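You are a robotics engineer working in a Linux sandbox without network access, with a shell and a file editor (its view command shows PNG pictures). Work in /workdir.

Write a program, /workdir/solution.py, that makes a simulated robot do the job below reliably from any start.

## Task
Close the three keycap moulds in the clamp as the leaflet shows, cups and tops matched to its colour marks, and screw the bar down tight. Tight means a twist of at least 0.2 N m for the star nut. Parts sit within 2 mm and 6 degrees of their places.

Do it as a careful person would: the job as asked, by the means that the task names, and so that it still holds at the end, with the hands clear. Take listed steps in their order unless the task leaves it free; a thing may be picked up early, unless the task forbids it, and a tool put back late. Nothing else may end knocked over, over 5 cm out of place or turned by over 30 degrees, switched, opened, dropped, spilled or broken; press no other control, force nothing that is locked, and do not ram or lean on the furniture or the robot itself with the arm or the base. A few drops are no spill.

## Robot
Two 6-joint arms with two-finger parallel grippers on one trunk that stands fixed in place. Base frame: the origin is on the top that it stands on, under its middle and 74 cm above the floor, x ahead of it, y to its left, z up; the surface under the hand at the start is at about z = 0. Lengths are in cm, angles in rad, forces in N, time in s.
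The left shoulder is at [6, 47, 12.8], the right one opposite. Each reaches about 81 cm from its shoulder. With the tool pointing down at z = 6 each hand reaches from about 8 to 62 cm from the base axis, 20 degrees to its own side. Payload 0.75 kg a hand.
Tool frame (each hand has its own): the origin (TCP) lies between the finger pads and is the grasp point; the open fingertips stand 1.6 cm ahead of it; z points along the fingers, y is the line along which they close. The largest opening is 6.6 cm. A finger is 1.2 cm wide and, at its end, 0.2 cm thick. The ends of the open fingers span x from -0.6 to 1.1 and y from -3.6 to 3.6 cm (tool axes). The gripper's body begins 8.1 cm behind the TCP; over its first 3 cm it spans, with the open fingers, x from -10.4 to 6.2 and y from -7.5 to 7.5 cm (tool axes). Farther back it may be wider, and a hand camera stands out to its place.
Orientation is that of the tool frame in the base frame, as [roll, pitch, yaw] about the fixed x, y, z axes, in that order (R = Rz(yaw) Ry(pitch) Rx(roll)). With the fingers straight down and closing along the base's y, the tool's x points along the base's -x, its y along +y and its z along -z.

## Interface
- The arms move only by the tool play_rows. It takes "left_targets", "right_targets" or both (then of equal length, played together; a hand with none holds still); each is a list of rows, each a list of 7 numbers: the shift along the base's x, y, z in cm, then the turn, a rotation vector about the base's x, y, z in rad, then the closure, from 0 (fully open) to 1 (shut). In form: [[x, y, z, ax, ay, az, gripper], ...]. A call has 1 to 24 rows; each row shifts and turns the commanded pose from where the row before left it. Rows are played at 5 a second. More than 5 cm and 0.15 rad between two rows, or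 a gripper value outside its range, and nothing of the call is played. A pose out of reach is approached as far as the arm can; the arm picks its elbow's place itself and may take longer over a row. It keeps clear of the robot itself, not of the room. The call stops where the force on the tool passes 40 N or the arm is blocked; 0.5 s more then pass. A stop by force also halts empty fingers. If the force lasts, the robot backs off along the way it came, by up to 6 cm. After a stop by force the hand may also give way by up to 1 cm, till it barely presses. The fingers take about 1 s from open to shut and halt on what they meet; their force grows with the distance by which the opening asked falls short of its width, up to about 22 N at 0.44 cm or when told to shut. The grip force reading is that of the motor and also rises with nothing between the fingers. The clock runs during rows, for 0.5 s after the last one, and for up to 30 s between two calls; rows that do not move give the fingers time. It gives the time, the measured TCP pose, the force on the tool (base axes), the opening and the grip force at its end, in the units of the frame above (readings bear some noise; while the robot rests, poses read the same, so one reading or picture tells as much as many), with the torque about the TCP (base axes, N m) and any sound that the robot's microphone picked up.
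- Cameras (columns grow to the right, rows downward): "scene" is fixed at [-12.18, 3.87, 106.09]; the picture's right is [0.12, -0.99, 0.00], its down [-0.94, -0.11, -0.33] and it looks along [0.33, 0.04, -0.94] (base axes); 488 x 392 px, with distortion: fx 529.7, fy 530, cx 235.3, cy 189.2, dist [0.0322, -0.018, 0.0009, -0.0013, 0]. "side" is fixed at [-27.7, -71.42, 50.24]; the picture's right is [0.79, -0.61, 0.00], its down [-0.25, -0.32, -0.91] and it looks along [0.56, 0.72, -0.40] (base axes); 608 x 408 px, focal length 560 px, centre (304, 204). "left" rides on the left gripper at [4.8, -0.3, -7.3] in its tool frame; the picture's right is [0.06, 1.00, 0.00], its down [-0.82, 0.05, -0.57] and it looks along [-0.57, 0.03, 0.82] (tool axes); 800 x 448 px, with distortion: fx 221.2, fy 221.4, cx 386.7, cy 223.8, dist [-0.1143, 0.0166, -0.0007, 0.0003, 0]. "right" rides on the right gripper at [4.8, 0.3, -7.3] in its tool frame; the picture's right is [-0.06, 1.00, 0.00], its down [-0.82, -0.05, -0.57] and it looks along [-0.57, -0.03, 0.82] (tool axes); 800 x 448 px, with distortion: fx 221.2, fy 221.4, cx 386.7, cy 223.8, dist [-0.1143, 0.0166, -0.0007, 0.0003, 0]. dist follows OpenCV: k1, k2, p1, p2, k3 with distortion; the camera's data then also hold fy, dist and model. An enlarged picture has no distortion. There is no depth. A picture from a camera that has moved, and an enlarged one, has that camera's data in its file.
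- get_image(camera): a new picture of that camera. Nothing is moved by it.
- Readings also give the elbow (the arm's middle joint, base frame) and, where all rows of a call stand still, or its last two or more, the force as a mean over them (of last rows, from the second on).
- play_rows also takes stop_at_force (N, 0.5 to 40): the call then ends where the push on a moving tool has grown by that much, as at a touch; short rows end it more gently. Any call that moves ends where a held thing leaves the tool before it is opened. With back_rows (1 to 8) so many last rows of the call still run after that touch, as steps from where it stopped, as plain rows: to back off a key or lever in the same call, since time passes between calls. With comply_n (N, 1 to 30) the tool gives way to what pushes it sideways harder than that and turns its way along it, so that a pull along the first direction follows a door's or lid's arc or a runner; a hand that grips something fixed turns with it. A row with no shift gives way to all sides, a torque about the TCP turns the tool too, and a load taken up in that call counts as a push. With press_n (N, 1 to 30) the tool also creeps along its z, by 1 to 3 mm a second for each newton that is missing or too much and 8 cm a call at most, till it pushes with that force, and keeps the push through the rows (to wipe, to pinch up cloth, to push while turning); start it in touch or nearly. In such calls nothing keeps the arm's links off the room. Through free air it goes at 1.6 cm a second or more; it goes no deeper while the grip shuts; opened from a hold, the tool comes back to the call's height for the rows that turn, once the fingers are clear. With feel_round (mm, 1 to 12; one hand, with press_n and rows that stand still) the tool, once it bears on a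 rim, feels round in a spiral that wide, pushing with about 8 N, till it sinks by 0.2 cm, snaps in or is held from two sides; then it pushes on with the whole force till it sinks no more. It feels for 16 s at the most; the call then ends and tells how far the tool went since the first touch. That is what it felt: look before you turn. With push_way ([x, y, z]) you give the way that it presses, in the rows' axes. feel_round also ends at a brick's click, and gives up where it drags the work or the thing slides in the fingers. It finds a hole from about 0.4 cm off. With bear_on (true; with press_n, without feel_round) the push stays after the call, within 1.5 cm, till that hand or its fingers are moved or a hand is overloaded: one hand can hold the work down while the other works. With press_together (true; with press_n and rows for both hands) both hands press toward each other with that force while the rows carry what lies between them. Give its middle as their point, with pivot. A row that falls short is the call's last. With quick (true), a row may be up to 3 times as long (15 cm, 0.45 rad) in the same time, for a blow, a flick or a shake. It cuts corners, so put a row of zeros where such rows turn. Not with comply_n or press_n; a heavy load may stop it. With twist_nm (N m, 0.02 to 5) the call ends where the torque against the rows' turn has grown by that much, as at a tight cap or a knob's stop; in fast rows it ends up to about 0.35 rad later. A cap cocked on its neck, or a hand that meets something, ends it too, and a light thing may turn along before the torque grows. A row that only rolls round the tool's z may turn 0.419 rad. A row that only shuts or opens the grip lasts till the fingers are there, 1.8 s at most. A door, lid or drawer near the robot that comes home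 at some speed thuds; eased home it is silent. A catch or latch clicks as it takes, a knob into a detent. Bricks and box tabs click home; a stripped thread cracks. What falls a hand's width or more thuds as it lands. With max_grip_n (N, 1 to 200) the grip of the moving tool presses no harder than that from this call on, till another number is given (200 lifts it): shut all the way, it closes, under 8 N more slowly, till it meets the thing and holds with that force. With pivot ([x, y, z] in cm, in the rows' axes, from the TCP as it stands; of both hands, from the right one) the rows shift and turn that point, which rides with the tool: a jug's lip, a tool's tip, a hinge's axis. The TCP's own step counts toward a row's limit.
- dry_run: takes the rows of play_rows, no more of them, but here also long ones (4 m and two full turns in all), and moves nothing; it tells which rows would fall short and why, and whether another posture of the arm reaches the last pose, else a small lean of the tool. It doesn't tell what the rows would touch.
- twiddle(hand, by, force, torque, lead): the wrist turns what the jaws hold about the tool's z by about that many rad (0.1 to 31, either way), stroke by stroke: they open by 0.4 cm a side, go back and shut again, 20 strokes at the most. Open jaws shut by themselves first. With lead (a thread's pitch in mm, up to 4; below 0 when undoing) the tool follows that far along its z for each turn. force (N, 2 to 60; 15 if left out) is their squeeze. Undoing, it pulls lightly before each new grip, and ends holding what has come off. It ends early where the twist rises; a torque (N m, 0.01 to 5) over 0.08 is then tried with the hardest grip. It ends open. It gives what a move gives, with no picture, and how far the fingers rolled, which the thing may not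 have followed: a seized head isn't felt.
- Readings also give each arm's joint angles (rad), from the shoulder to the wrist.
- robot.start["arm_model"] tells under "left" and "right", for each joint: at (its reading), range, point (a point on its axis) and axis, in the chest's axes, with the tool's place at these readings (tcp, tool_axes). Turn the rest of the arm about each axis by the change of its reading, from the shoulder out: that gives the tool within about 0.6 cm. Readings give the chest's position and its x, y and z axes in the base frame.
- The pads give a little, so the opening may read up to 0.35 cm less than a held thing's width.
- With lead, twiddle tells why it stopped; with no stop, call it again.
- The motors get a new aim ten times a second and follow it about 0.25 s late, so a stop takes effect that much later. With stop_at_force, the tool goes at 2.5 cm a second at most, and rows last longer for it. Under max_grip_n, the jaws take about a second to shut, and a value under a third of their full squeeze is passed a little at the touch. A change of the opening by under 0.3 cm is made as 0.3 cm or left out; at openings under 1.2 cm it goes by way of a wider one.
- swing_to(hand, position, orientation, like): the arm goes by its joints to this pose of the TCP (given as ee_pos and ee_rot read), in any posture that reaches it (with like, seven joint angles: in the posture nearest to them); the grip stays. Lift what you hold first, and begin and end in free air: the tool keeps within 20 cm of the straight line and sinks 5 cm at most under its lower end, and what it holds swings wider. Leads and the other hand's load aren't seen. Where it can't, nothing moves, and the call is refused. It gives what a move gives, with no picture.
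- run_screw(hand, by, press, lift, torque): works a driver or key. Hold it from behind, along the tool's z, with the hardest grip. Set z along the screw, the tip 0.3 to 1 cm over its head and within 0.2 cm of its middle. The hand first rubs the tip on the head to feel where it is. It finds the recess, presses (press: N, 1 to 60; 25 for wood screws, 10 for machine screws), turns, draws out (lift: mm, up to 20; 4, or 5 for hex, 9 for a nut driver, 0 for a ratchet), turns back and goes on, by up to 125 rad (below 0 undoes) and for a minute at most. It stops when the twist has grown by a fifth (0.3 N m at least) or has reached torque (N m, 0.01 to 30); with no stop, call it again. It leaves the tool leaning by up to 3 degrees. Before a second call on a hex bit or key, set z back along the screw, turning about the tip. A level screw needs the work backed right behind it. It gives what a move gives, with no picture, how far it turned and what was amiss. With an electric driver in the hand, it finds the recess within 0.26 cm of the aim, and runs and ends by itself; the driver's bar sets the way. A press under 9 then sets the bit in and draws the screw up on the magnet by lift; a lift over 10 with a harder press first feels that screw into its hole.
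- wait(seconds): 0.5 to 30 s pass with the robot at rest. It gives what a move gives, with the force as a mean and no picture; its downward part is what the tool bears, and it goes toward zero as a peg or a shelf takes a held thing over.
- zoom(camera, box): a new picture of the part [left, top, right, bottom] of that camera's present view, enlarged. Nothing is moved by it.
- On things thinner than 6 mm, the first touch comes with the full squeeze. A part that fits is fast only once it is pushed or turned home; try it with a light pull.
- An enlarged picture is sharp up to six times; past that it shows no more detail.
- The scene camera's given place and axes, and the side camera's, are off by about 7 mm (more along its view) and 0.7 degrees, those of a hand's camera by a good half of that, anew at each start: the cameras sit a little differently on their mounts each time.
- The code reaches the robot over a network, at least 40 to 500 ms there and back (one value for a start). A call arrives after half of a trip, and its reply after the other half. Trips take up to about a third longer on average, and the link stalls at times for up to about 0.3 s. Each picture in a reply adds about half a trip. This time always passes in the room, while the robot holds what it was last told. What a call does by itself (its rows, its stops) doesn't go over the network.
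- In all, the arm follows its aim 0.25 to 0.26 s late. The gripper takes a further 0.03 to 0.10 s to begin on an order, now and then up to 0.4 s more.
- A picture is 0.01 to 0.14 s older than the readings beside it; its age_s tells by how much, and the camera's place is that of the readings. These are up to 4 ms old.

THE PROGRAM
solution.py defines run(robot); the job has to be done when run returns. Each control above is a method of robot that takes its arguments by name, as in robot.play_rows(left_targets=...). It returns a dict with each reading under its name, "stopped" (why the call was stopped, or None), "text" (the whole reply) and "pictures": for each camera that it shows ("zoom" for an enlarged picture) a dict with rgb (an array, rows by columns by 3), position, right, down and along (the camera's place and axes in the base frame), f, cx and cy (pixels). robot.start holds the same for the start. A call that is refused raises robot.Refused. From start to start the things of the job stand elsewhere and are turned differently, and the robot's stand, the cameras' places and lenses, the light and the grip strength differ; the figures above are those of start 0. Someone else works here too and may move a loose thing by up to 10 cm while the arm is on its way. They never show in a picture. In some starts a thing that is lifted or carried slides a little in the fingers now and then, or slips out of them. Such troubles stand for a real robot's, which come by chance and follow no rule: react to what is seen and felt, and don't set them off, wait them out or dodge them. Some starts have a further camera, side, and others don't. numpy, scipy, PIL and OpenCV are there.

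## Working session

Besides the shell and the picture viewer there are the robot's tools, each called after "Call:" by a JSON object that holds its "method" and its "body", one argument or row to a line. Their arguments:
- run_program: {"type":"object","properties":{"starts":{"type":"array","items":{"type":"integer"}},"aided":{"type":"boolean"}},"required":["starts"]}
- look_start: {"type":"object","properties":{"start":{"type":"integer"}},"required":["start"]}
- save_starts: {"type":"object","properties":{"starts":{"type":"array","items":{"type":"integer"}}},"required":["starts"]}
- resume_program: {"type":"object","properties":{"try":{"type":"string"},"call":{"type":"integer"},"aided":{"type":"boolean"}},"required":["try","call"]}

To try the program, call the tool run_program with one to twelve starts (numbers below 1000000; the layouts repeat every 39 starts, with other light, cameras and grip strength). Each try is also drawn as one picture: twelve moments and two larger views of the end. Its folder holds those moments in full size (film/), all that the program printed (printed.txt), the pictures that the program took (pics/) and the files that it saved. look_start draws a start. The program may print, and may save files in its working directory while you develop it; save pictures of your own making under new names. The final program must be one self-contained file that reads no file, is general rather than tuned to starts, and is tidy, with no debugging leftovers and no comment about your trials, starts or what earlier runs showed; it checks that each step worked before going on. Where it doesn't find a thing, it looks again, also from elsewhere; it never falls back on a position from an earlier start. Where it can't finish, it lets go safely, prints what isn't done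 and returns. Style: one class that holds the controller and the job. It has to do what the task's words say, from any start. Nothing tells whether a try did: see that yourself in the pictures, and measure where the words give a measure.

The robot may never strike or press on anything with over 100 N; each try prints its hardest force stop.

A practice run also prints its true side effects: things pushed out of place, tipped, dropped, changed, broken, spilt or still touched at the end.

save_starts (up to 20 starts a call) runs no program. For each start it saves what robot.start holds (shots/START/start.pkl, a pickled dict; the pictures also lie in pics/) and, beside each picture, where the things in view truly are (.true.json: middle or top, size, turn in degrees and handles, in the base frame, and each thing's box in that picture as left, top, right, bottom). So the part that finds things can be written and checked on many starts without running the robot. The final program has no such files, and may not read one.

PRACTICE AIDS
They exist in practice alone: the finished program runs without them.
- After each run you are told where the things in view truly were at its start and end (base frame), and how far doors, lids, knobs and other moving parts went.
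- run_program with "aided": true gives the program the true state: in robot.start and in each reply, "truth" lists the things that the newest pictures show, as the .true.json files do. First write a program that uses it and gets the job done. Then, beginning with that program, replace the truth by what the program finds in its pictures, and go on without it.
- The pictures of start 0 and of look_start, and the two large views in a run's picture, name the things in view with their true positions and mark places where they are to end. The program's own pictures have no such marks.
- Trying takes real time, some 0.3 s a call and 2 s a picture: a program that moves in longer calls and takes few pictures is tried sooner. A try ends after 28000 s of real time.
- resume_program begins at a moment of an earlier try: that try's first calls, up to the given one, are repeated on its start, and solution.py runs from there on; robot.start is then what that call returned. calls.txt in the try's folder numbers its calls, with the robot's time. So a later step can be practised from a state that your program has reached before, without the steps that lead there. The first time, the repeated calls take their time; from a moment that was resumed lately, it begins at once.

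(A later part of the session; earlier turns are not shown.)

View /workdir/runs/004_start0/film.png

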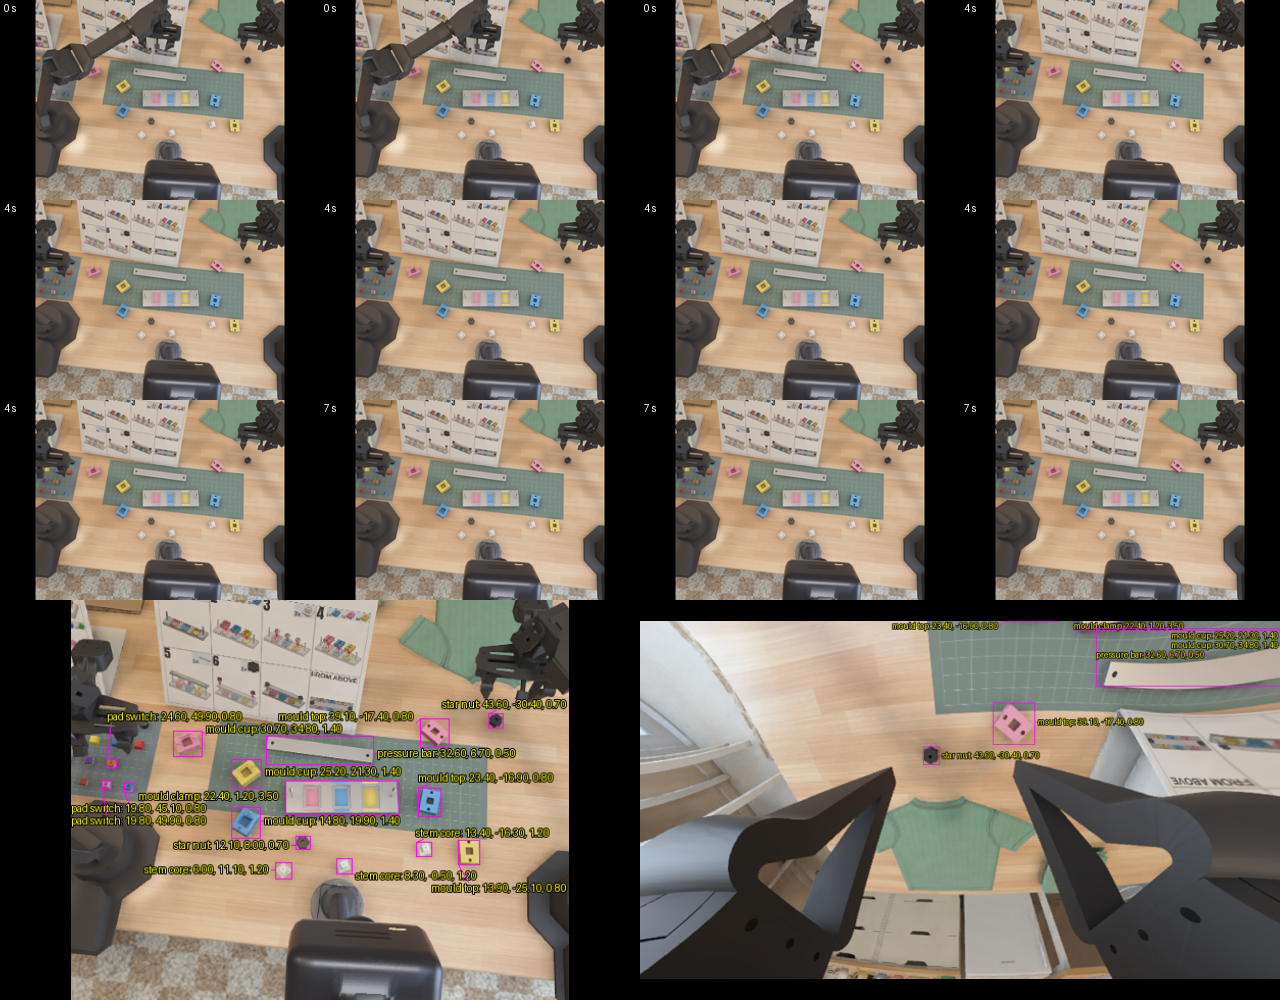

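View /workdir/dev/sheet0.png

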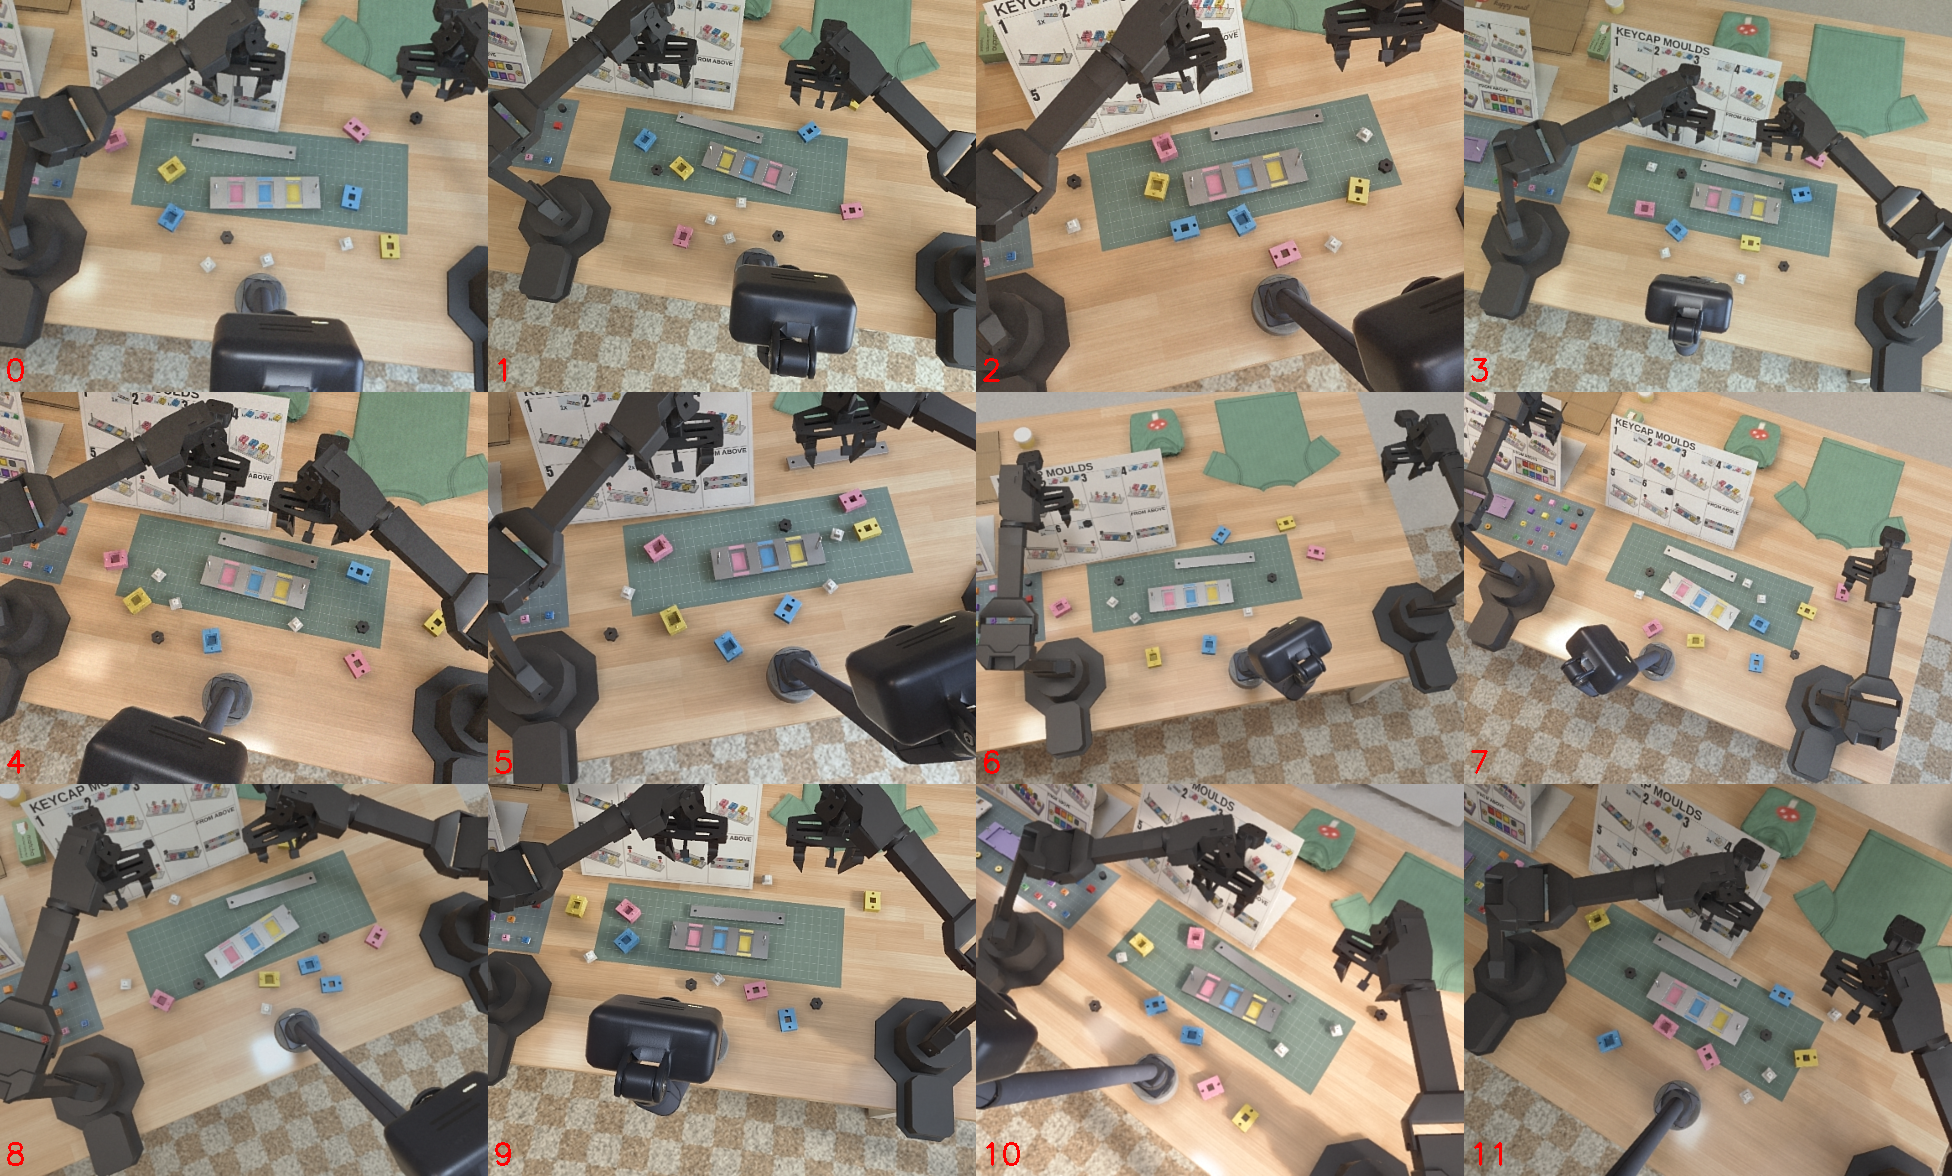

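View /workdir/runs/004_start0/pics/003_zoom.png

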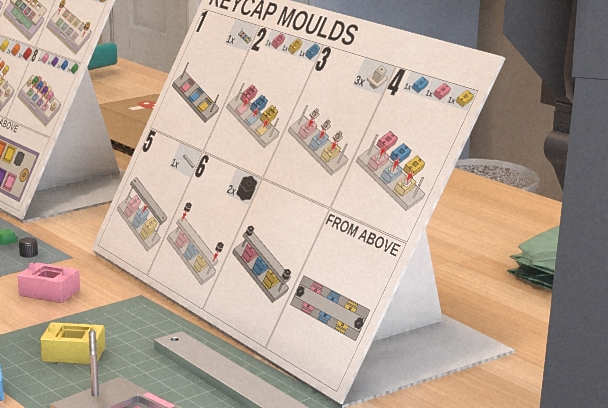

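```bash
cd /workdir; cat > dev/tile.py <<'E'
import sys, cv2, numpy as np
def tile(files, out, cols=2, w=None, label=True):
    ims=[cv2.imread(f) if isinstance(f,str) else f for f in files]
    if w: ims=[cv2.resize(i,(w,int(i.shape[0]*w/i.shape[1])),interpolation=cv2.INTER_AREA) for i in ims]
    H=max(i.shape[0] for i in ims); W=max(i.shape[1] for i in ims)
    rows=(len(ims)+cols-1)//cols
    o=np.zeros((rows*H,cols*W,3),np.uint8)
    for k,i in enumerate(ims):
        r,c=divmod(k,cols); o[r*H:r*H+i.shape[0],c*W:c*W+i.shape[1]]=i
        if label and isinstance(files[k],str): cv2.putText(o,files[k].split('/')[-1][:-4],(c*W+3,r*H+14),0,0.5,(0,0,255),1)
    cv2.imwrite(out,o)
if __name__=='__main__':
    tile(sys.argv[4:],sys.argv[1],int(sys.argv[2]),int(sys.argv[3]) or None)
E
python3 dev/tile.py dev/t.png 2 0 runs/004_start0/pics/00[5678]_zoom.png
```

```text
(no output)
```

View /workdir/dev/t.png

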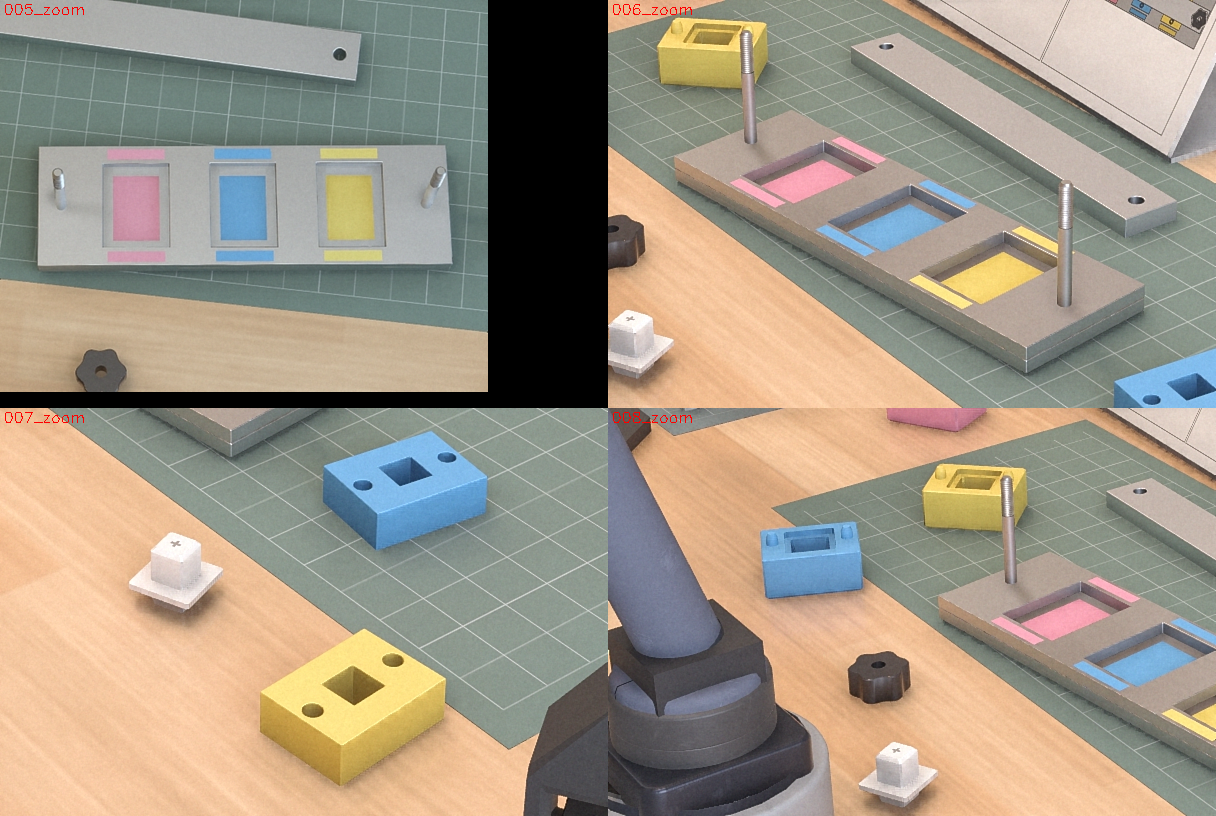

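```bash
cd /workdir; cat > solution.py <<'E'
import numpy as np
def run(robot):
    r = robot.play_rows(left_targets=[[0,0,1,0,0,0,0]]*4+[[-2,4,0,0,0,0,0]]*8, right_targets=[[0,0,0,0,0,0,0]]*12)
    for b in ([245,80,346,148],[300,85,401,153],[330,95,431,163],[245,140,346,208],[300,150,401,218]):
        r=robot.zoom(camera='side', box=b)
    for b in ([85,0,185,70],[135,0,235,70],[200,0,300,70],[85,50,185,125],[150,50,250,125],[205,55,300,130]):
        r=robot.zoom(camera='scene', box=b)
E
```

```text
(no output)
```

Call:
{"method": "run_program", "body": {
  "starts": [0]
}}

```text
start 0: the program ran to its end; ended at 10 s after 12 calls; force stops 0; side effects: none; picture: runs/005_start0/film.png
truly, at the start (base frame, cm): mould clamp middle [22.4, 1.2, 3.5], turned -83.0 degrees; mould cup middle [14.8, 19.9, 1.4], turned 65.0 degrees; mould cup middle [25.2, 21.3, 1.4], turned 45.0 degrees; mould cup middle [30.7, 34.8, 1.4], turned 29.0 degrees; stem core middle [8.3, -0.5, 1.2], turned 116.0 degrees; stem core middle [6.0, 11.1, 1.2], turned 48.0 degrees; stem core middle [13.4, -16.3, 1.2], turned 111.0 degrees; mould top middle [13.9, -25.1, 0.8], turned -84.0 degrees; mould top middle [39.1, -17.4, 0.8], turned -39.0 degrees; mould top middle [23.4, -16.9, 0.8], turned -98.0 degrees; pressure bar middle [32.6, 6.7, 0.5], turned -92.0 degrees; star nut middle [12.1, 8.0, 0.7], turned 99.0 degrees; star nut middle [43.6, -30.4, 0.7], turned -6.0 degrees; mould leaflet middle [47.8, 19.9, 13.3], turned -94.0 degrees; green t-shirt middle [69.6, -30.0, 0.2], its own corners (two of the hem, then the upper outer ends) [[87.9, -16.5, 0.2], [87.8, -43.4, 0.5], [60.9, -50.9, 0.3], [60.9, -9.1, 0.3]], the middle of its top edge [53.6,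 -30.0, 0.2], 100% lying open; volume knob middle [34.2, 45.1, 0.8], turned -90.0 degrees
truly, at the end (base frame, cm): mould clamp middle [22.4, 1.2, 3.5], turned -83.0 degrees; mould cup middle [14.8, 19.9, 1.4], turned 65.0 degrees; mould cup middle [25.2, 21.3, 1.4], turned 45.0 degrees; mould cup middle [30.7, 34.8, 1.4], turned 29.0 degrees; stem core middle [8.3, -0.5, 1.2], turned 116.0 degrees; stem core middle [6.0, 11.1, 1.2], turned 48.0 degrees; stem core middle [13.4, -16.3, 1.2], turned 111.0 degrees; mould top middle [13.9, -25.1, 0.8], turned -84.0 degrees; mould top middle [39.1, -17.4, 0.8], turned -39.0 degrees; mould top middle [23.4, -16.9, 0.8], turned -98.0 degrees; pressure bar middle [32.6, 6.7, 0.5], turned -92.0 degrees; star nut middle [12.1, 8.0, 0.7], turned 99.0 degrees; star nut middle [43.6, -30.4, 0.7], turned -6.0 degrees; pad switch middle [19.8, 45.1, 0.8], turned -94.0 degrees; pad switch middle [19.8, 49.9, 0.8], turned -86.0 degrees; pad switch middle [24.6, 49.9, 0.8], turned -92.0 degrees
```

```bash
cd /workdir; python3 dev/tile.py dev/t.png 3 0 runs/005_start0/pics/00[23456]_zoom.png runs/005_start0/pics/012_zoom.png
```

```text
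(no output)
```

View /workdir/dev/t.png

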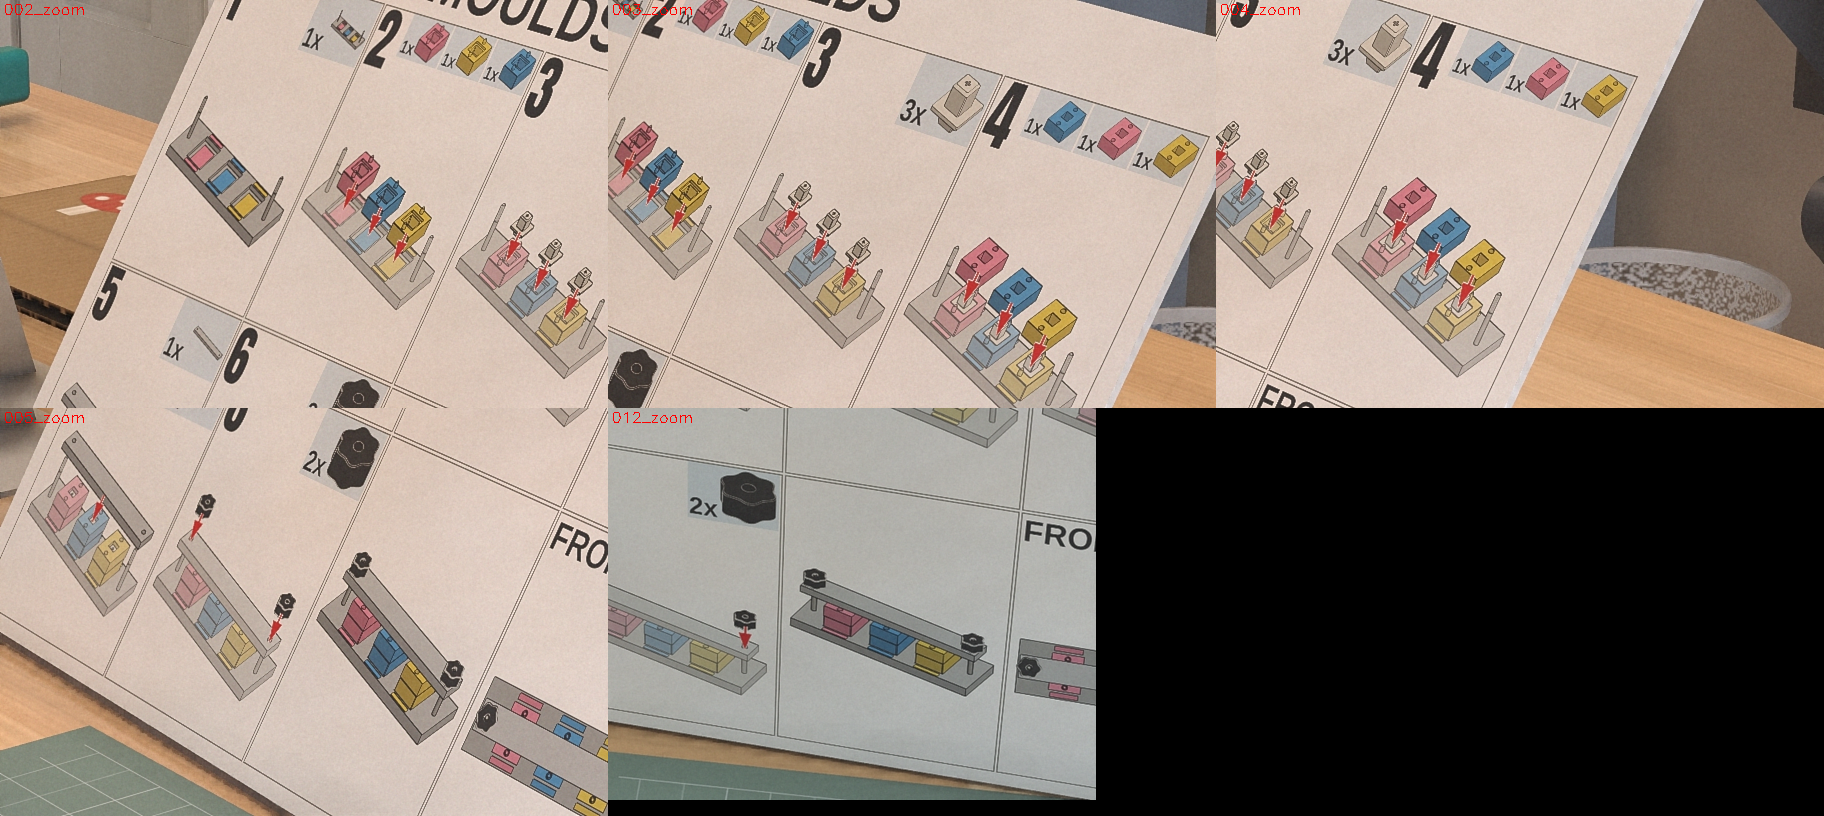

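```bash
cd /workdir; cat > dev/truth.py <<'E'
import json, glob, numpy as np
def truth(s):
    out=[]
    for f in sorted(glob.glob(f'/workdir/shots/{s}/pics/*.true.json'), key=lambda f: 'scene' not in f):
        for t in json.load(open(f))['things']:
            if not any(o['name']==t['name'] and o['centre']==t['centre'] for o in out): out.append(t)
    return out
E
cat > dev/stats.py <<'E'
from truth import *
import collections
names=collections.Counter()
for s in range(39):
    T=truth(s)
    for t in T: names[t['name']]+=1
    g=lambda n:[(t['centre'][0],t['centre'][1],int(t['yaw'])) for t in T if t['name']==n]
    print(s,'clamp',g('mould clamp'),'bar',g('pressure bar'),'leaf',g('mould leaflet'))
    print('   cup',g('mould cup'),'core',g('stem core'))
    print('   top',g('mould top'),'nut',g('star nut'))
print(names)
sz=collections.Counter()
for s in range(39):
    for t in truth(s):
        if 'size' in t: sz[(t['name'],tuple(t['size']),t['tilt'],tuple(t['foot_top_z']))]+=1
for k in sorted(sz): print(k,sz[k])
E
cd dev; python3 stats.py
```

```text
0 clamp [(22.4, 1.2, -83)] bar [(32.6, 6.7, -92)] leaf [(47.8, 19.9, -94)]
   cup [(14.8, 19.9, 65), (25.2, 21.3, 45), (30.7, 34.8, 29)] core [(8.3, -0.5, 116), (6.0, 11.1, 48), (13.4, -16.3, 111)]
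   top [(13.9, -25.1, -84), (39.1, -17.4, -39), (23.4, -16.9, -98)] nut [(12.1, 8.0, 99), (43.6, -30.4, -6)]
1 clamp [(25.3, 5.0, 80)] bar [(35.0, 14.0, -97)] leaf [(50.4, 32.3, -90)]
   cup [(28.5, 32.1, -115), (22.4, 21.6, -33), (5.6, 18.3, 83)] core [(16.1, 5.8, -175), (6.9, 7.3, 120), (10.8, 12.3, 80)]
   top [(48.0, -18.8, -24), (18.0, -20.9, -163), (37.3, -8.8, -136)] nut [(21.2, 27.7, -91), (9.2, -4.2, -92)]
2 clamp [(25.0, 0.0, -90)] bar [(35.0, -7.0, 88)] leaf [(50.5, 15.6, -84)]
   cup [(16.7, 2.7, 105), (26.9, 16.7, -115), (34.5, 13.7, 100)] core [(22.8, 33.4, -81), (28.3, -25.0, -143), (8.6, -12.5, 39)]
   top [(17.4, -20.1, -114), (8.8, -3.4, -171), (17.6, 13.2, 2)] nut [(31.7, 32.0, 106), (21.2, -26.9, 98)]
3 clamp [(26.1, -3.3, -90)] bar [(34.6, -3.6, -93)] leaf [(49.4, 13.5, -94)]
   cup [(15.8, 10.2, -31), (24.7, 33.3, 80), (19.8, 19.4, -176)] core [(7.1, -7.8, -99), (9.6, 11.8, 26), (31.9, 20.6, 84)]
   top [(16.3, -8.9, -178), (43.1, -22.2, -18), (32.0, -19.7, 21)] nut [(31.7, 12.3, 161), (12.2, -18.0, 162)]
4 clamp [(25.9, -0.4, -93)] bar [(33.9, -1.8, -94)] leaf [(48.2, 19.9, -89)]
   cup [(11.2, 5.9, 109), (16.4, 23.6, -130), (24.7, 30.8, 21)] core [(18.3, -10.7, 143), (23.2, 20.6, -27), (17.6, 15.4, -152)]
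   top [(24.7, -39.7, -123), (12.7, -24.5, -50), (32.7, -22.4, -11)] nut [(9.7, 17.2, -39), (20.7, -24.7, -29)]
5 clamp [(25.0, 0.0, -90)] bar [(46.5, -20.0, -89)] leaf [(48.0, 21.0, -93)]
   cup [(7.6, 11.1, 115), (14.6, 21.0, -73), (30.4, 22.0, -153)] core [(16.5, -11.2, -147), (21.9, 29.3, -29), (27.5, -15.3, -119)]
   top [(27.7, -21.8, 10), (34.9, -20.3, 15), (13.3, -1.8, 47)] nut [(13.9, 33.4, -45), (31.5, -5.1, -177)]
6 clamp [(22.7, 11.5, -92)] bar [(32.2, 3.1, -94)] leaf [(47.4, 34.4, -88)]
   cup [(8.1, 8.8, -105), (7.2, 23.7, -88), (25.2, 46.7, -156)] core [(24.5, 32.8, 44), (15.5, -3.2, -1), (19.0, 27.3, 31)]
   top [(40.2, -19.3, 7), (29.6, -25.7, -24), (39.7, -0.1, 46)] nut [(30.6, 30.4, 97), (24.3, -11.8, 174)]
7 clamp [(21.1, -4.5, -101)] bar [(31.9, -0.3, -92)] leaf []
   cup [(20.6, -22.7, -10), (9.5, -7.8, -161), (8.5, 4.9, 54)] core [(31.2, -15.5, 86), (16.5, 12.7, 3), (28.1, -20.9, -164)]
   top [(29.3, -34.2, 177), (38.6, -42.1, 96), (10.0, -25.6, -78)] nut [(24.0, 12.5, 130), (16.1, -34.9, 124)]
8 clamp [(23.6, 1.4, -78)] bar [(33.9, -7.9, -94)] leaf [(54.3, 14.6, -89)]
   cup [(13.1, -9.0, 173), (13.4, 1.2, 159), (18.0, 26.5, -48)] core [(25.0, 33.2, 70), (7.2, 4.4, -31), (40.5, 15.1, 135)]
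   top [(44.3, -16.7, -27), (13.6, -26.8, -144), (6.9, -12.1, 165)] nut [(18.6, 17.1, 104), (18.1, -15.1, -150)]
9 clamp [(25.0, 0.0, -90)] bar [(32.2, -3.4, -89)] leaf [(48.7, 15.0, -89)]
   cup [(22.2, 21.5, -127), (29.6, 35.1, -96), (29.8, 22.5, 148)] core [(17.4, 29.3, 131), (42.4, -9.6, -84), (15.5, -0.8, 139)]
   top [(39.5, -35.2, -90), (13.7, -9.6, -161), (7.9, -17.3, 105)] nut [(13.5, 5.1, -58), (12.4, -23.5, 36)]
10 clamp [(25.1, -2.6, -81)] bar [(34.2, -3.1, -93)] leaf [(49.3, 21.2, -92)]
   cup [(12.6, -0.6, 26), (24.0, 23.5, -7), (33.2, 13.7, -61)] core [(18.5, 25.3, -131), (32.5, -26.2, -44), (21.5, -18.6, 171)]
   top [(4.8, -20.2, 84), (5.6, -10.7, -121), (13.6, 10.7, -128)] nut [(5.4, 22.2, 59), (41.8, -32.7, -109)]
11 clamp [(20.3, 7.4, -88)] bar [(30.2, 13.4, -89)] leaf [(45.2, 27.3, -93)]
   cup [(3.8, 20.3, -129), (26.6, 39.1, -122), (12.9, 11.2, 176)] core [(15.5, -13.8, 73), (9.1, -11.7, -27), (34.9, -20.1, -15)]
   top [(22.9, -19.0, -145), (12.1, -0.3, 148), (32.7, -7.7, -178)] nut [(19.5, 25.1, 166), (22.9, -9.1, 145)]
12 clamp [(19.9, -9.3, 90)] bar [(27.9, -8.3, -91)] leaf [(48.1, 5.2, -95)]
   cup [(12.3, 20.1, -154), (8.3, -6.8, -122), (20.6, 13.0, 171)] core [(35.1, -31.8, 59), (11.3, -34.9, -171), (41.2, -24.8, 77)]
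   top [(49.3, -24.2, -117), (22.9, -48.0, -54), (28.9, -27.3, -83)] nut [(28.4, 16.3, 57), (15.7, -27.0, -79)]
13 clamp [(26.1, -1.2, -88)] bar [(33.8, 4.5, -87)] leaf [(48.8, 18.6, -94)]
   cup [(18.3, 30.2, 48), (22.0, 20.1, 94), (28.2, 26.2, 93)] core [(11.3, -9.6, 46), (41.7, -17.3, -178), (7.6, -5.0, -104)]
   top [(28.0, -39.5, 110), (32.1, -27.0, 132), (20.2, -20.6, 139)] nut [(11.7, 14.8, -136), (35.9, -12.4, 62)]
14 clamp [(26.2, 7.2, -93)] bar [(34.3, 11.5, -91)] leaf [(49.1, 31.9, -86)]
   cup [(14.2, -3.8, -27), (30.0, 34.6, 36), (18.7, 27.9, -142)] core [(12.1, 17.4, 50), (28.9, 25.1, 16), (25.0, -10.0, -144)]
   top [(29.0, -27.8, 64), (19.1, -18.3, -27), (30.1, -16.4, -53)] nut [(24.7, 42.8, -14), (42.0, -4.7, 78)]
15 clamp [(22.6, -2.7, -78)] bar [(32.6, -2.5, 94)] leaf [(49.7, 16.2, -95)]
   cup [(12.1, 10.2, -135), (24.1, 33.7, 105), (6.2, 20.3, 176)] core [(38.0, -10.0, -32), (50.1, -10.3, 72), (44.8, -12.3, -3)]
   top [(28.1, -21.0, -136), (11.0, -11.0, -78), (49.5, -29.2, -72)] nut [(32.1, 36.5, 88), (33.6, -30.4, 102)]
16 clamp [(26.2, 8.6, -87)] bar [(33.5, 10.0, -90)] leaf [(49.0, 28.0, -94)]
   cup [(21.5, 25.1, -95), (9.3, 24.2, -76), (27.9, 32.3, 36)] core [(18.2, 4.9, 36), (20.5, 30.1, 90), (17.3, 37.4, -87)]
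   top [(32.7, -13.3, -155), (16.5, 17.7, 148), (39.3, -24.4, 89)] nut [(27.5, 44.6, -176), (10.9, -3.1, 107)]
17 clamp [(22.8, -1.7, -89)] bar [(33.3, -0.6, -86)] leaf [(47.2, 22.5, -89)]
   cup [(29.9, 31.4, -43), (12.6, -2.2, 44), (26.1, 16.4, -126)] core [(34.0, 20.1, -21), (49.0, -3.5, -53), (37.2, -18.5, -35)]
   top [(23.8, -30.9, -136), (30.4, -19.7, 120), (43.3, -26.3, 4)] nut [(17.5, 13.8, -84), (6.6, -13.9, 78)]
18 clamp [(22.5, 7.1, -84)] bar [(31.8, 9.5, -91)] leaf [(47.6, 26.5, -87)]
   cup [(15.9, 28.1, 155), (23.8, 25.0, -104), (4.5, 26.3, -38)] core [(17.3, 41.0, 171), (14.4, 9.0, 11), (30.2, 27.5, -153)]
   top [(7.5, 13.4, 108), (36.9, -11.9, 7), (11.8, -8.7, -61)] nut [(26.9, 32.3, -98), (37.3, 0.0, 103)]
19 clamp [(24.6, 4.1, -96)] bar [(33.9, 7.4, -84)] leaf [(49.2, 23.4, -88)]
   cup [(14.4, 11.9, -129), (27.4, 23.3, -175), (13.8, 24.2, -55)] core [(26.7, -10.6, 6), (10.9, -6.2, -55), (33.1, -7.7, 179)]
   top [(17.0, -18.4, 106), (8.5, 4.6, -159), (32.3, -26.0, 17)] nut [(30.2, -15.6, 179), (23.6, -30.4, -170)]
20 clamp [(24.9, -8.1, -83)] bar [(34.1, -3.8, -86)] leaf []
   cup [(25.7, 19.9, -163), (24.9, 9.5, 53), (17.3, 8.6, -11)] core [(10.8, -20.5, 116), (6.0, -12.6, 125), (34.2, -37.2, 136)]
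   top [(47.0, -27.3, 5), (13.4, -9.7, -155), (20.9, -30.0, -62)] nut [(12.8, 16.9, 136), (42.0, -20.5, 135)]
21 clamp [(26.6, 3.7, -90)] bar [(33.5, 0.0, -90)] leaf [(48.4, 18.2, -93)]
   cup [(31.4, 38.0, -138), (8.1, 17.4, -177), (25.7, 27.3, 71)] core [(19.2, 10.3, -97), (18.3, 1.9, -68), (9.0, 7.8, -152)]
   top [(32.0, -27.2, 7), (14.3, -31.9, 94), (22.3, -13.7, 69)] nut [(15.5, 15.0, 69), (39.5, -12.7, -104)]
22 clamp [(23.5, 10.6, -85)] bar [(32.4, 9.7, -91)] leaf [(49.2, 26.5, -92)]
   cup [(33.4, 27.9, -54), (22.0, 40.1, 7), (2.8, 13.5, 152)] core [(27.0, -4.7, -108), (7.6, -0.4, -7), (43.6, 0.9, 138)]
   top [(14.1, 6.7, 5), (16.5, -6.2, 100), (26.0, -17.9, 105)] nut [(12.3, 34.4, -141), (37.0, -5.0, -169)]
23 clamp [(23.7, 7.1, -100)] bar [(34.6, 7.1, -89)] leaf [(48.5, 30.5, -92)]
   cup [(32.0, 44.6, 44), (4.4, 14.2, 32), (13.9, 6.9, 99)] core [(22.0, -12.2, -105), (34.0, 26.7, 22), (6.6, 5.6, -140)]
   top [(42.5, 4.3, -90), (8.3, -7.2, 17), (34.3, -23.0, -67)] nut [(23.4, 35.2, 97), (41.3, -4.3, -68)]
24 clamp [(26.6, 1.6, -95)] bar [(39.8, -29.7, 148)] leaf []
   cup [(8.1, -9.9, 27), (28.5, 33.6, -159), (9.1, 1.9, -170)] core [(37.9, 1.5, -16), (18.3, 11.5, -50), (9.5, -24.4, -27)]
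   top [(20.6, 21.1, -8), (46.5, -14.4, -111), (11.1, -32.6, -114)] nut [(37.6, 24.8, -38), (15.1, -0.3, -67)]
25 clamp [(26.4, 2.0, -89)] bar [(34.8, 1.7, -90)] leaf [(48.5, 21.8, -88)]
   cup [(14.9, 17.2, 75), (9.4, 7.8, 62), (16.2, 28.7, 41)] core [(19.1, -0.3, -83), (25.7, -13.6, -104), (29.3, -22.4, 130)]
   top [(16.9, -13.6, 112), (42.8, -4.8, -28), (17.1, -25.1, -157)] nut [(23.9, 29.9, 162), (14.0, -4.2, 59)]
26 clamp [(24.9, 9.7, -85)] bar [(34.1, 19.6, -87)] leaf [(48.6, 25.6, -88)]
   cup [(13.3, 34.9, -23), (13.7, 10.9, 114), (42.3, -0.5, 5)] core [(26.0, 34.7, 119), (6.6, 13.3, -1), (9.2, 4.0, 9)]
   top [(14.1, -5.8, -122), (12.4, -12.2, -90), (30.3, -8.2, 136)] nut [(3.4, 21.8, 53), (32.6, -21.0, 81)]
27 clamp [(22.6, -1.8, -91)] bar [(34.3, 6.9, -86)] leaf [(53.2, 16.0, -88)]
   cup [(10.8, 10.7, -46), (15.5, 20.2, -89), (23.4, 23.5, 139)] core [(11.8, 2.4, 141), (25.9, 17.3, 19), (8.2, -5.1, 4)]
   top [(32.0, -34.5, -8), (16.1, -18.7, -2), (34.1, -26.2, -109)] nut [(33.3, 27.8, 27), (33.8, -11.2, 122)]
28 clamp [(26.1, 12.6, -90)] bar [(33.5, 10.0, -90)] leaf [(47.7, 32.3, -90)]
   cup [(29.5, 44.1, 144), (16.2, 9.3, 133), (14.2, 29.2, -163)] core [(23.8, 31.6, -147), (39.0, -11.1, 12), (15.3, 1.4, -132)]
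   top [(36.0, -20.3, 106), (30.2, -9.2, -118), (23.2, -21.5, -74)] nut [(30.5, 32.0, 92), (18.9, -12.3, 30)]
29 clamp [(26.7, -11.1, -91)] bar [(34.0, -10.3, -91)] leaf [(48.5, 4.3, -89)]
   cup [(4.7, -18.3, 64), (14.1, 14.3, -29), (23.1, 9.1, -104)] core [(41.8, -25.5, -69), (36.5, -26.7, 96), (17.0, -6.3, -68)]
   top [(37.1, -37.6, 25), (16.5, -30.3, 3), (10.2, -8.6, 113)] nut [(8.2, 6.7, -155), (18.1, -20.4, -35)]
30 clamp [(25.7, 0.6, -87)] bar [(33.2, 3.1, -88)] leaf [(48.0, 25.3, -95)]
   cup [(6.7, 7.4, 63), (24.5, 17.4, -81), (31.6, 38.3, -25)] core [(14.7, 21.5, -24), (11.3, -13.6, 32), (33.2, -27.0, -133)]
   top [(44.7, -2.3, -86), (52.1, -9.2, -134), (27.2, -15.5, 84)] nut [(20.4, 30.5, 162), (45.3, -26.9, 136)]
31 clamp [(24.7, -3.3, -89)] bar [(33.2, -1.8, -82)] leaf [(49.2, 20.3, -89)]
   cup [(15.9, 14.8, -105), (28.6, 16.5, -12), (28.1, 26.2, -102)] core [(15.6, -12.1, -127), (13.0, -1.6, 82), (36.6, -26.2, -47)]
   top [(10.0, 5.4, 134), (24.0, -22.2, -171), (42.9, -7.4, -141)] nut [(12.2, 25.5, 172), (29.9, -27.5, 68)]
32 clamp [(26.0, 3.1, -89)] bar [(33.2, -1.6, -89)] leaf [(50.4, 25.4, -90)]
   cup [(34.5, 31.3, 37), (35.2, 15.8, -4), (27.0, 40.3, -139)] core [(7.3, 7.3, -77), (15.9, 30.6, 116), (14.6, -9.1, -83)]
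   top [(46.4, -16.9, 2), (25.6, -29.1, -18), (7.0, -10.4, 133)] nut [(13.5, 1.7, -107), (39.2, -9.2, -71)]
33 clamp [(20.3, -19.9, 164)] bar [(33.5, 0.0, -90)] leaf [(49.1, 19.4, -90)]
   cup [(12.8, 14.0, -86), (18.2, 30.3, -3), (33.2, 21.8, -48)] core [(27.9, -8.4, -166), (17.3, -36.6, 25), (39.7, -26.5, -126)]
   top [(44.8, -6.6, 96), (20.6, 6.6, 99), (47.8, -23.7, -82)] nut [(21.8, -8.8, 22), (28.7, 2.4, 84)]
34 clamp [(26.3, 10.5, -91)] bar [(34.2, 7.8, -90)] leaf [(48.6, 28.9, -91)]
   cup [(41.0, 0.2, 129), (15.7, 15.2, -64), (5.0, 23.0, 123)] core [(24.1, 27.9, -180), (18.2, 2.3, -57), (37.7, -12.1, -72)]
   top [(20.5, -10.7, -25), (12.1, -11.7, -116), (47.2, -14.8, 44)] nut [(26.7, 35.3, 140), (30.0, -18.5, -143)]
35 clamp [(22.0, -14.0, -90)] bar [(42.0, -37.5, 91)] leaf [(48.4, 15.0, -92)]
   cup [(27.1, 2.6, -94), (11.8, -6.9, -36), (16.7, 21.2, 100)] core [(30.0, -12.3, 67), (38.4, -13.3, 17), (13.2, 14.3, -129)]
   top [(22.3, -37.7, 77), (29.5, -30.5, -14), (3.9, -14.3, -104)] nut [(24.3, 12.8, 24), (29.4, -22.6, -166)]
36 clamp [(17.7, -22.6, 148)] bar [(30.6, 10.3, -107)] leaf [(52.3, 25.9, -88)]
   cup [(20.4, 20.3, -164), (34.4, 36.5, -179), (25.7, 31.4, -73)] core [(7.5, 20.4, 93), (12.6, 2.4, -86), (11.2, -6.1, -72)]
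   top [(19.3, 6.5, -113), (18.8, -9.3, -10), (44.7, -8.0, -41)] nut [(19.4, 30.6, -165), (25.1, -6.0, -150)]
37 clamp [(22.9, -1.2, -98)] bar [(33.6, 1.1, -96)] leaf [(53.5, 15.7, -93)]
   cup [(6.9, 17.4, 29), (28.4, 32.4, -168), (25.5, 18.1, -72)] core [(11.7, -7.8, -104), (10.8, -33.4, 9), (32.9, 16.1, 99)]
   top [(21.3, -19.1, 141), (40.6, -20.8, -176), (11.4, 1.1, 94)] nut [(18.2, 18.0, -36), (10.7, -27.9, -49)]
38 clamp [(25.0, -1.0, -89)] bar [(33.1, -4.3, -90)] leaf [(51.7, 16.4, -82)]
   cup [(9.3, 8.3, 146), (23.5, 16.7, 55), (25.9, 24.1, 60)] core [(14.4, 24.7, 180), (17.2, -14.6, -7), (35.1, 17.7, 54)]
   top [(26.4, -24.5, 125), (14.8, -4.8, -150), (38.1, -21.4, -167)] nut [(35.8, 36.9, 104), (31.5, -31.5, -167)]
Counter({'mould cup': 117, 'stem core': 117, 'mould top': 117, 'star nut': 78, 'mould clamp': 39, 'pressure bar': 39, 'mould leaflet': 36, 'volume knob': 30, 'pad keycap': 27, 'green t-shirt': 8, 'folded green t-shirt': 2})
('folded green t-shirt', (16.3, 17.8, 2.0), 0, (-0.2, 2.2)) 1
('folded green t-shirt', (16.3, 17.8, 2.0), 0, (2.0, 4.0)) 1
('mould clamp', (23.0, 7.0, 7.0), 0, (0.0, 7.0)) 39
('mould cup', (3.6, 4.8, 2.8), 0, (0.0, 2.8)) 117
('mould leaflet', (42.0, 19.3, 26.5), 0, (0.0, 26.5)) 36
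('mould top', (3.6, 4.8, 1.6), 0, (0.0, 1.6)) 117
('pad keycap', (1.8, 1.8, 1.2), 0, (0.0, 1.2)) 27
('pressure bar', (22.6, 3.0, 1.0), 0, (0.0, 1.0)) 39
('star nut', (2.8, 2.8, 1.3), 0, (0.0, 1.3)) 78
('stem core', (2.4, 2.4, 2.3), 0, (0.0, 2.3)) 117
('volume knob', (1.9, 1.9, 1.6), 0, (0.0, 1.6)) 30
```

View /workdir/dev/sheet2.png

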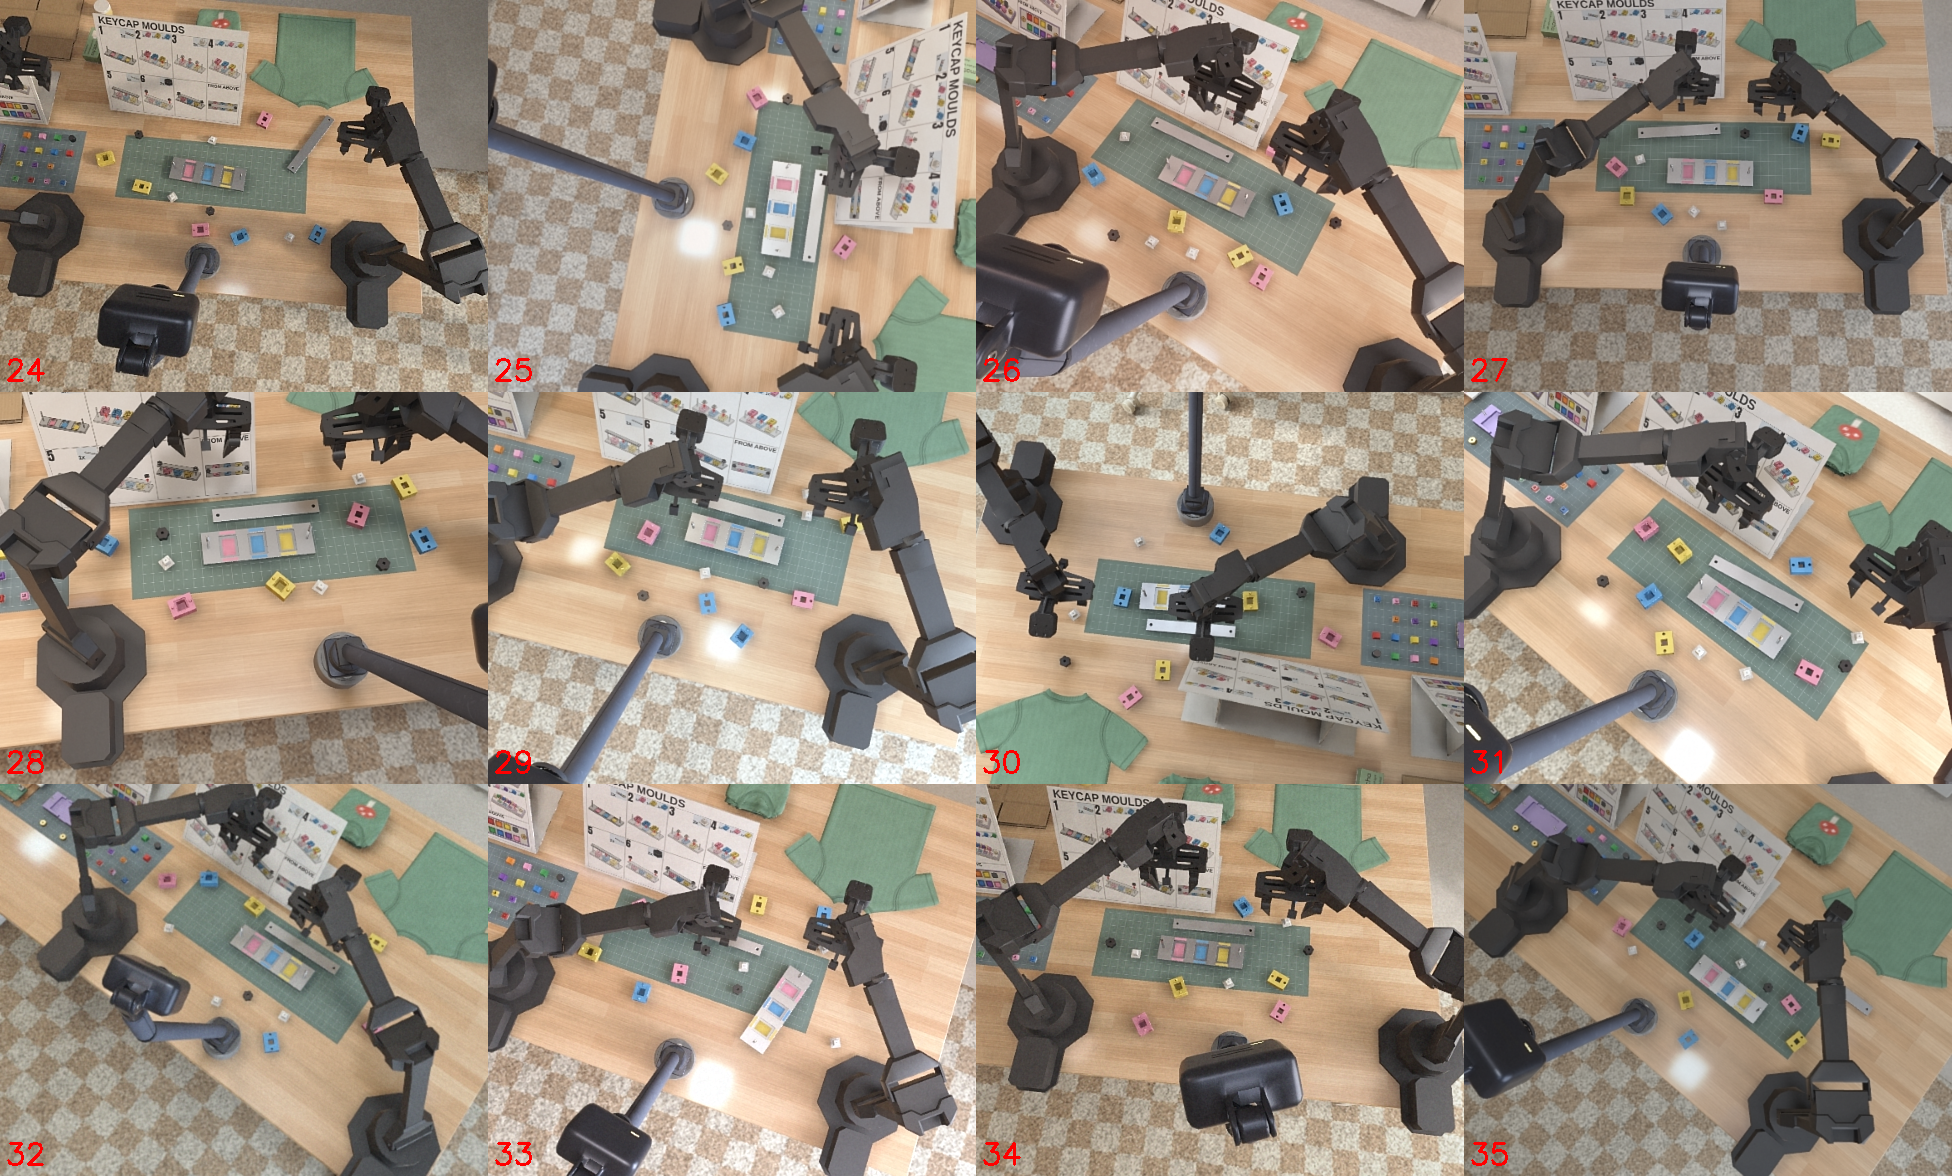

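```bash
cd /workdir; python3 dev/tile.py dev/t.png 4 0 shots/{12,16,17,18,20,22,23,36}/pics/000_scene.png
```

```text
(no output)
```

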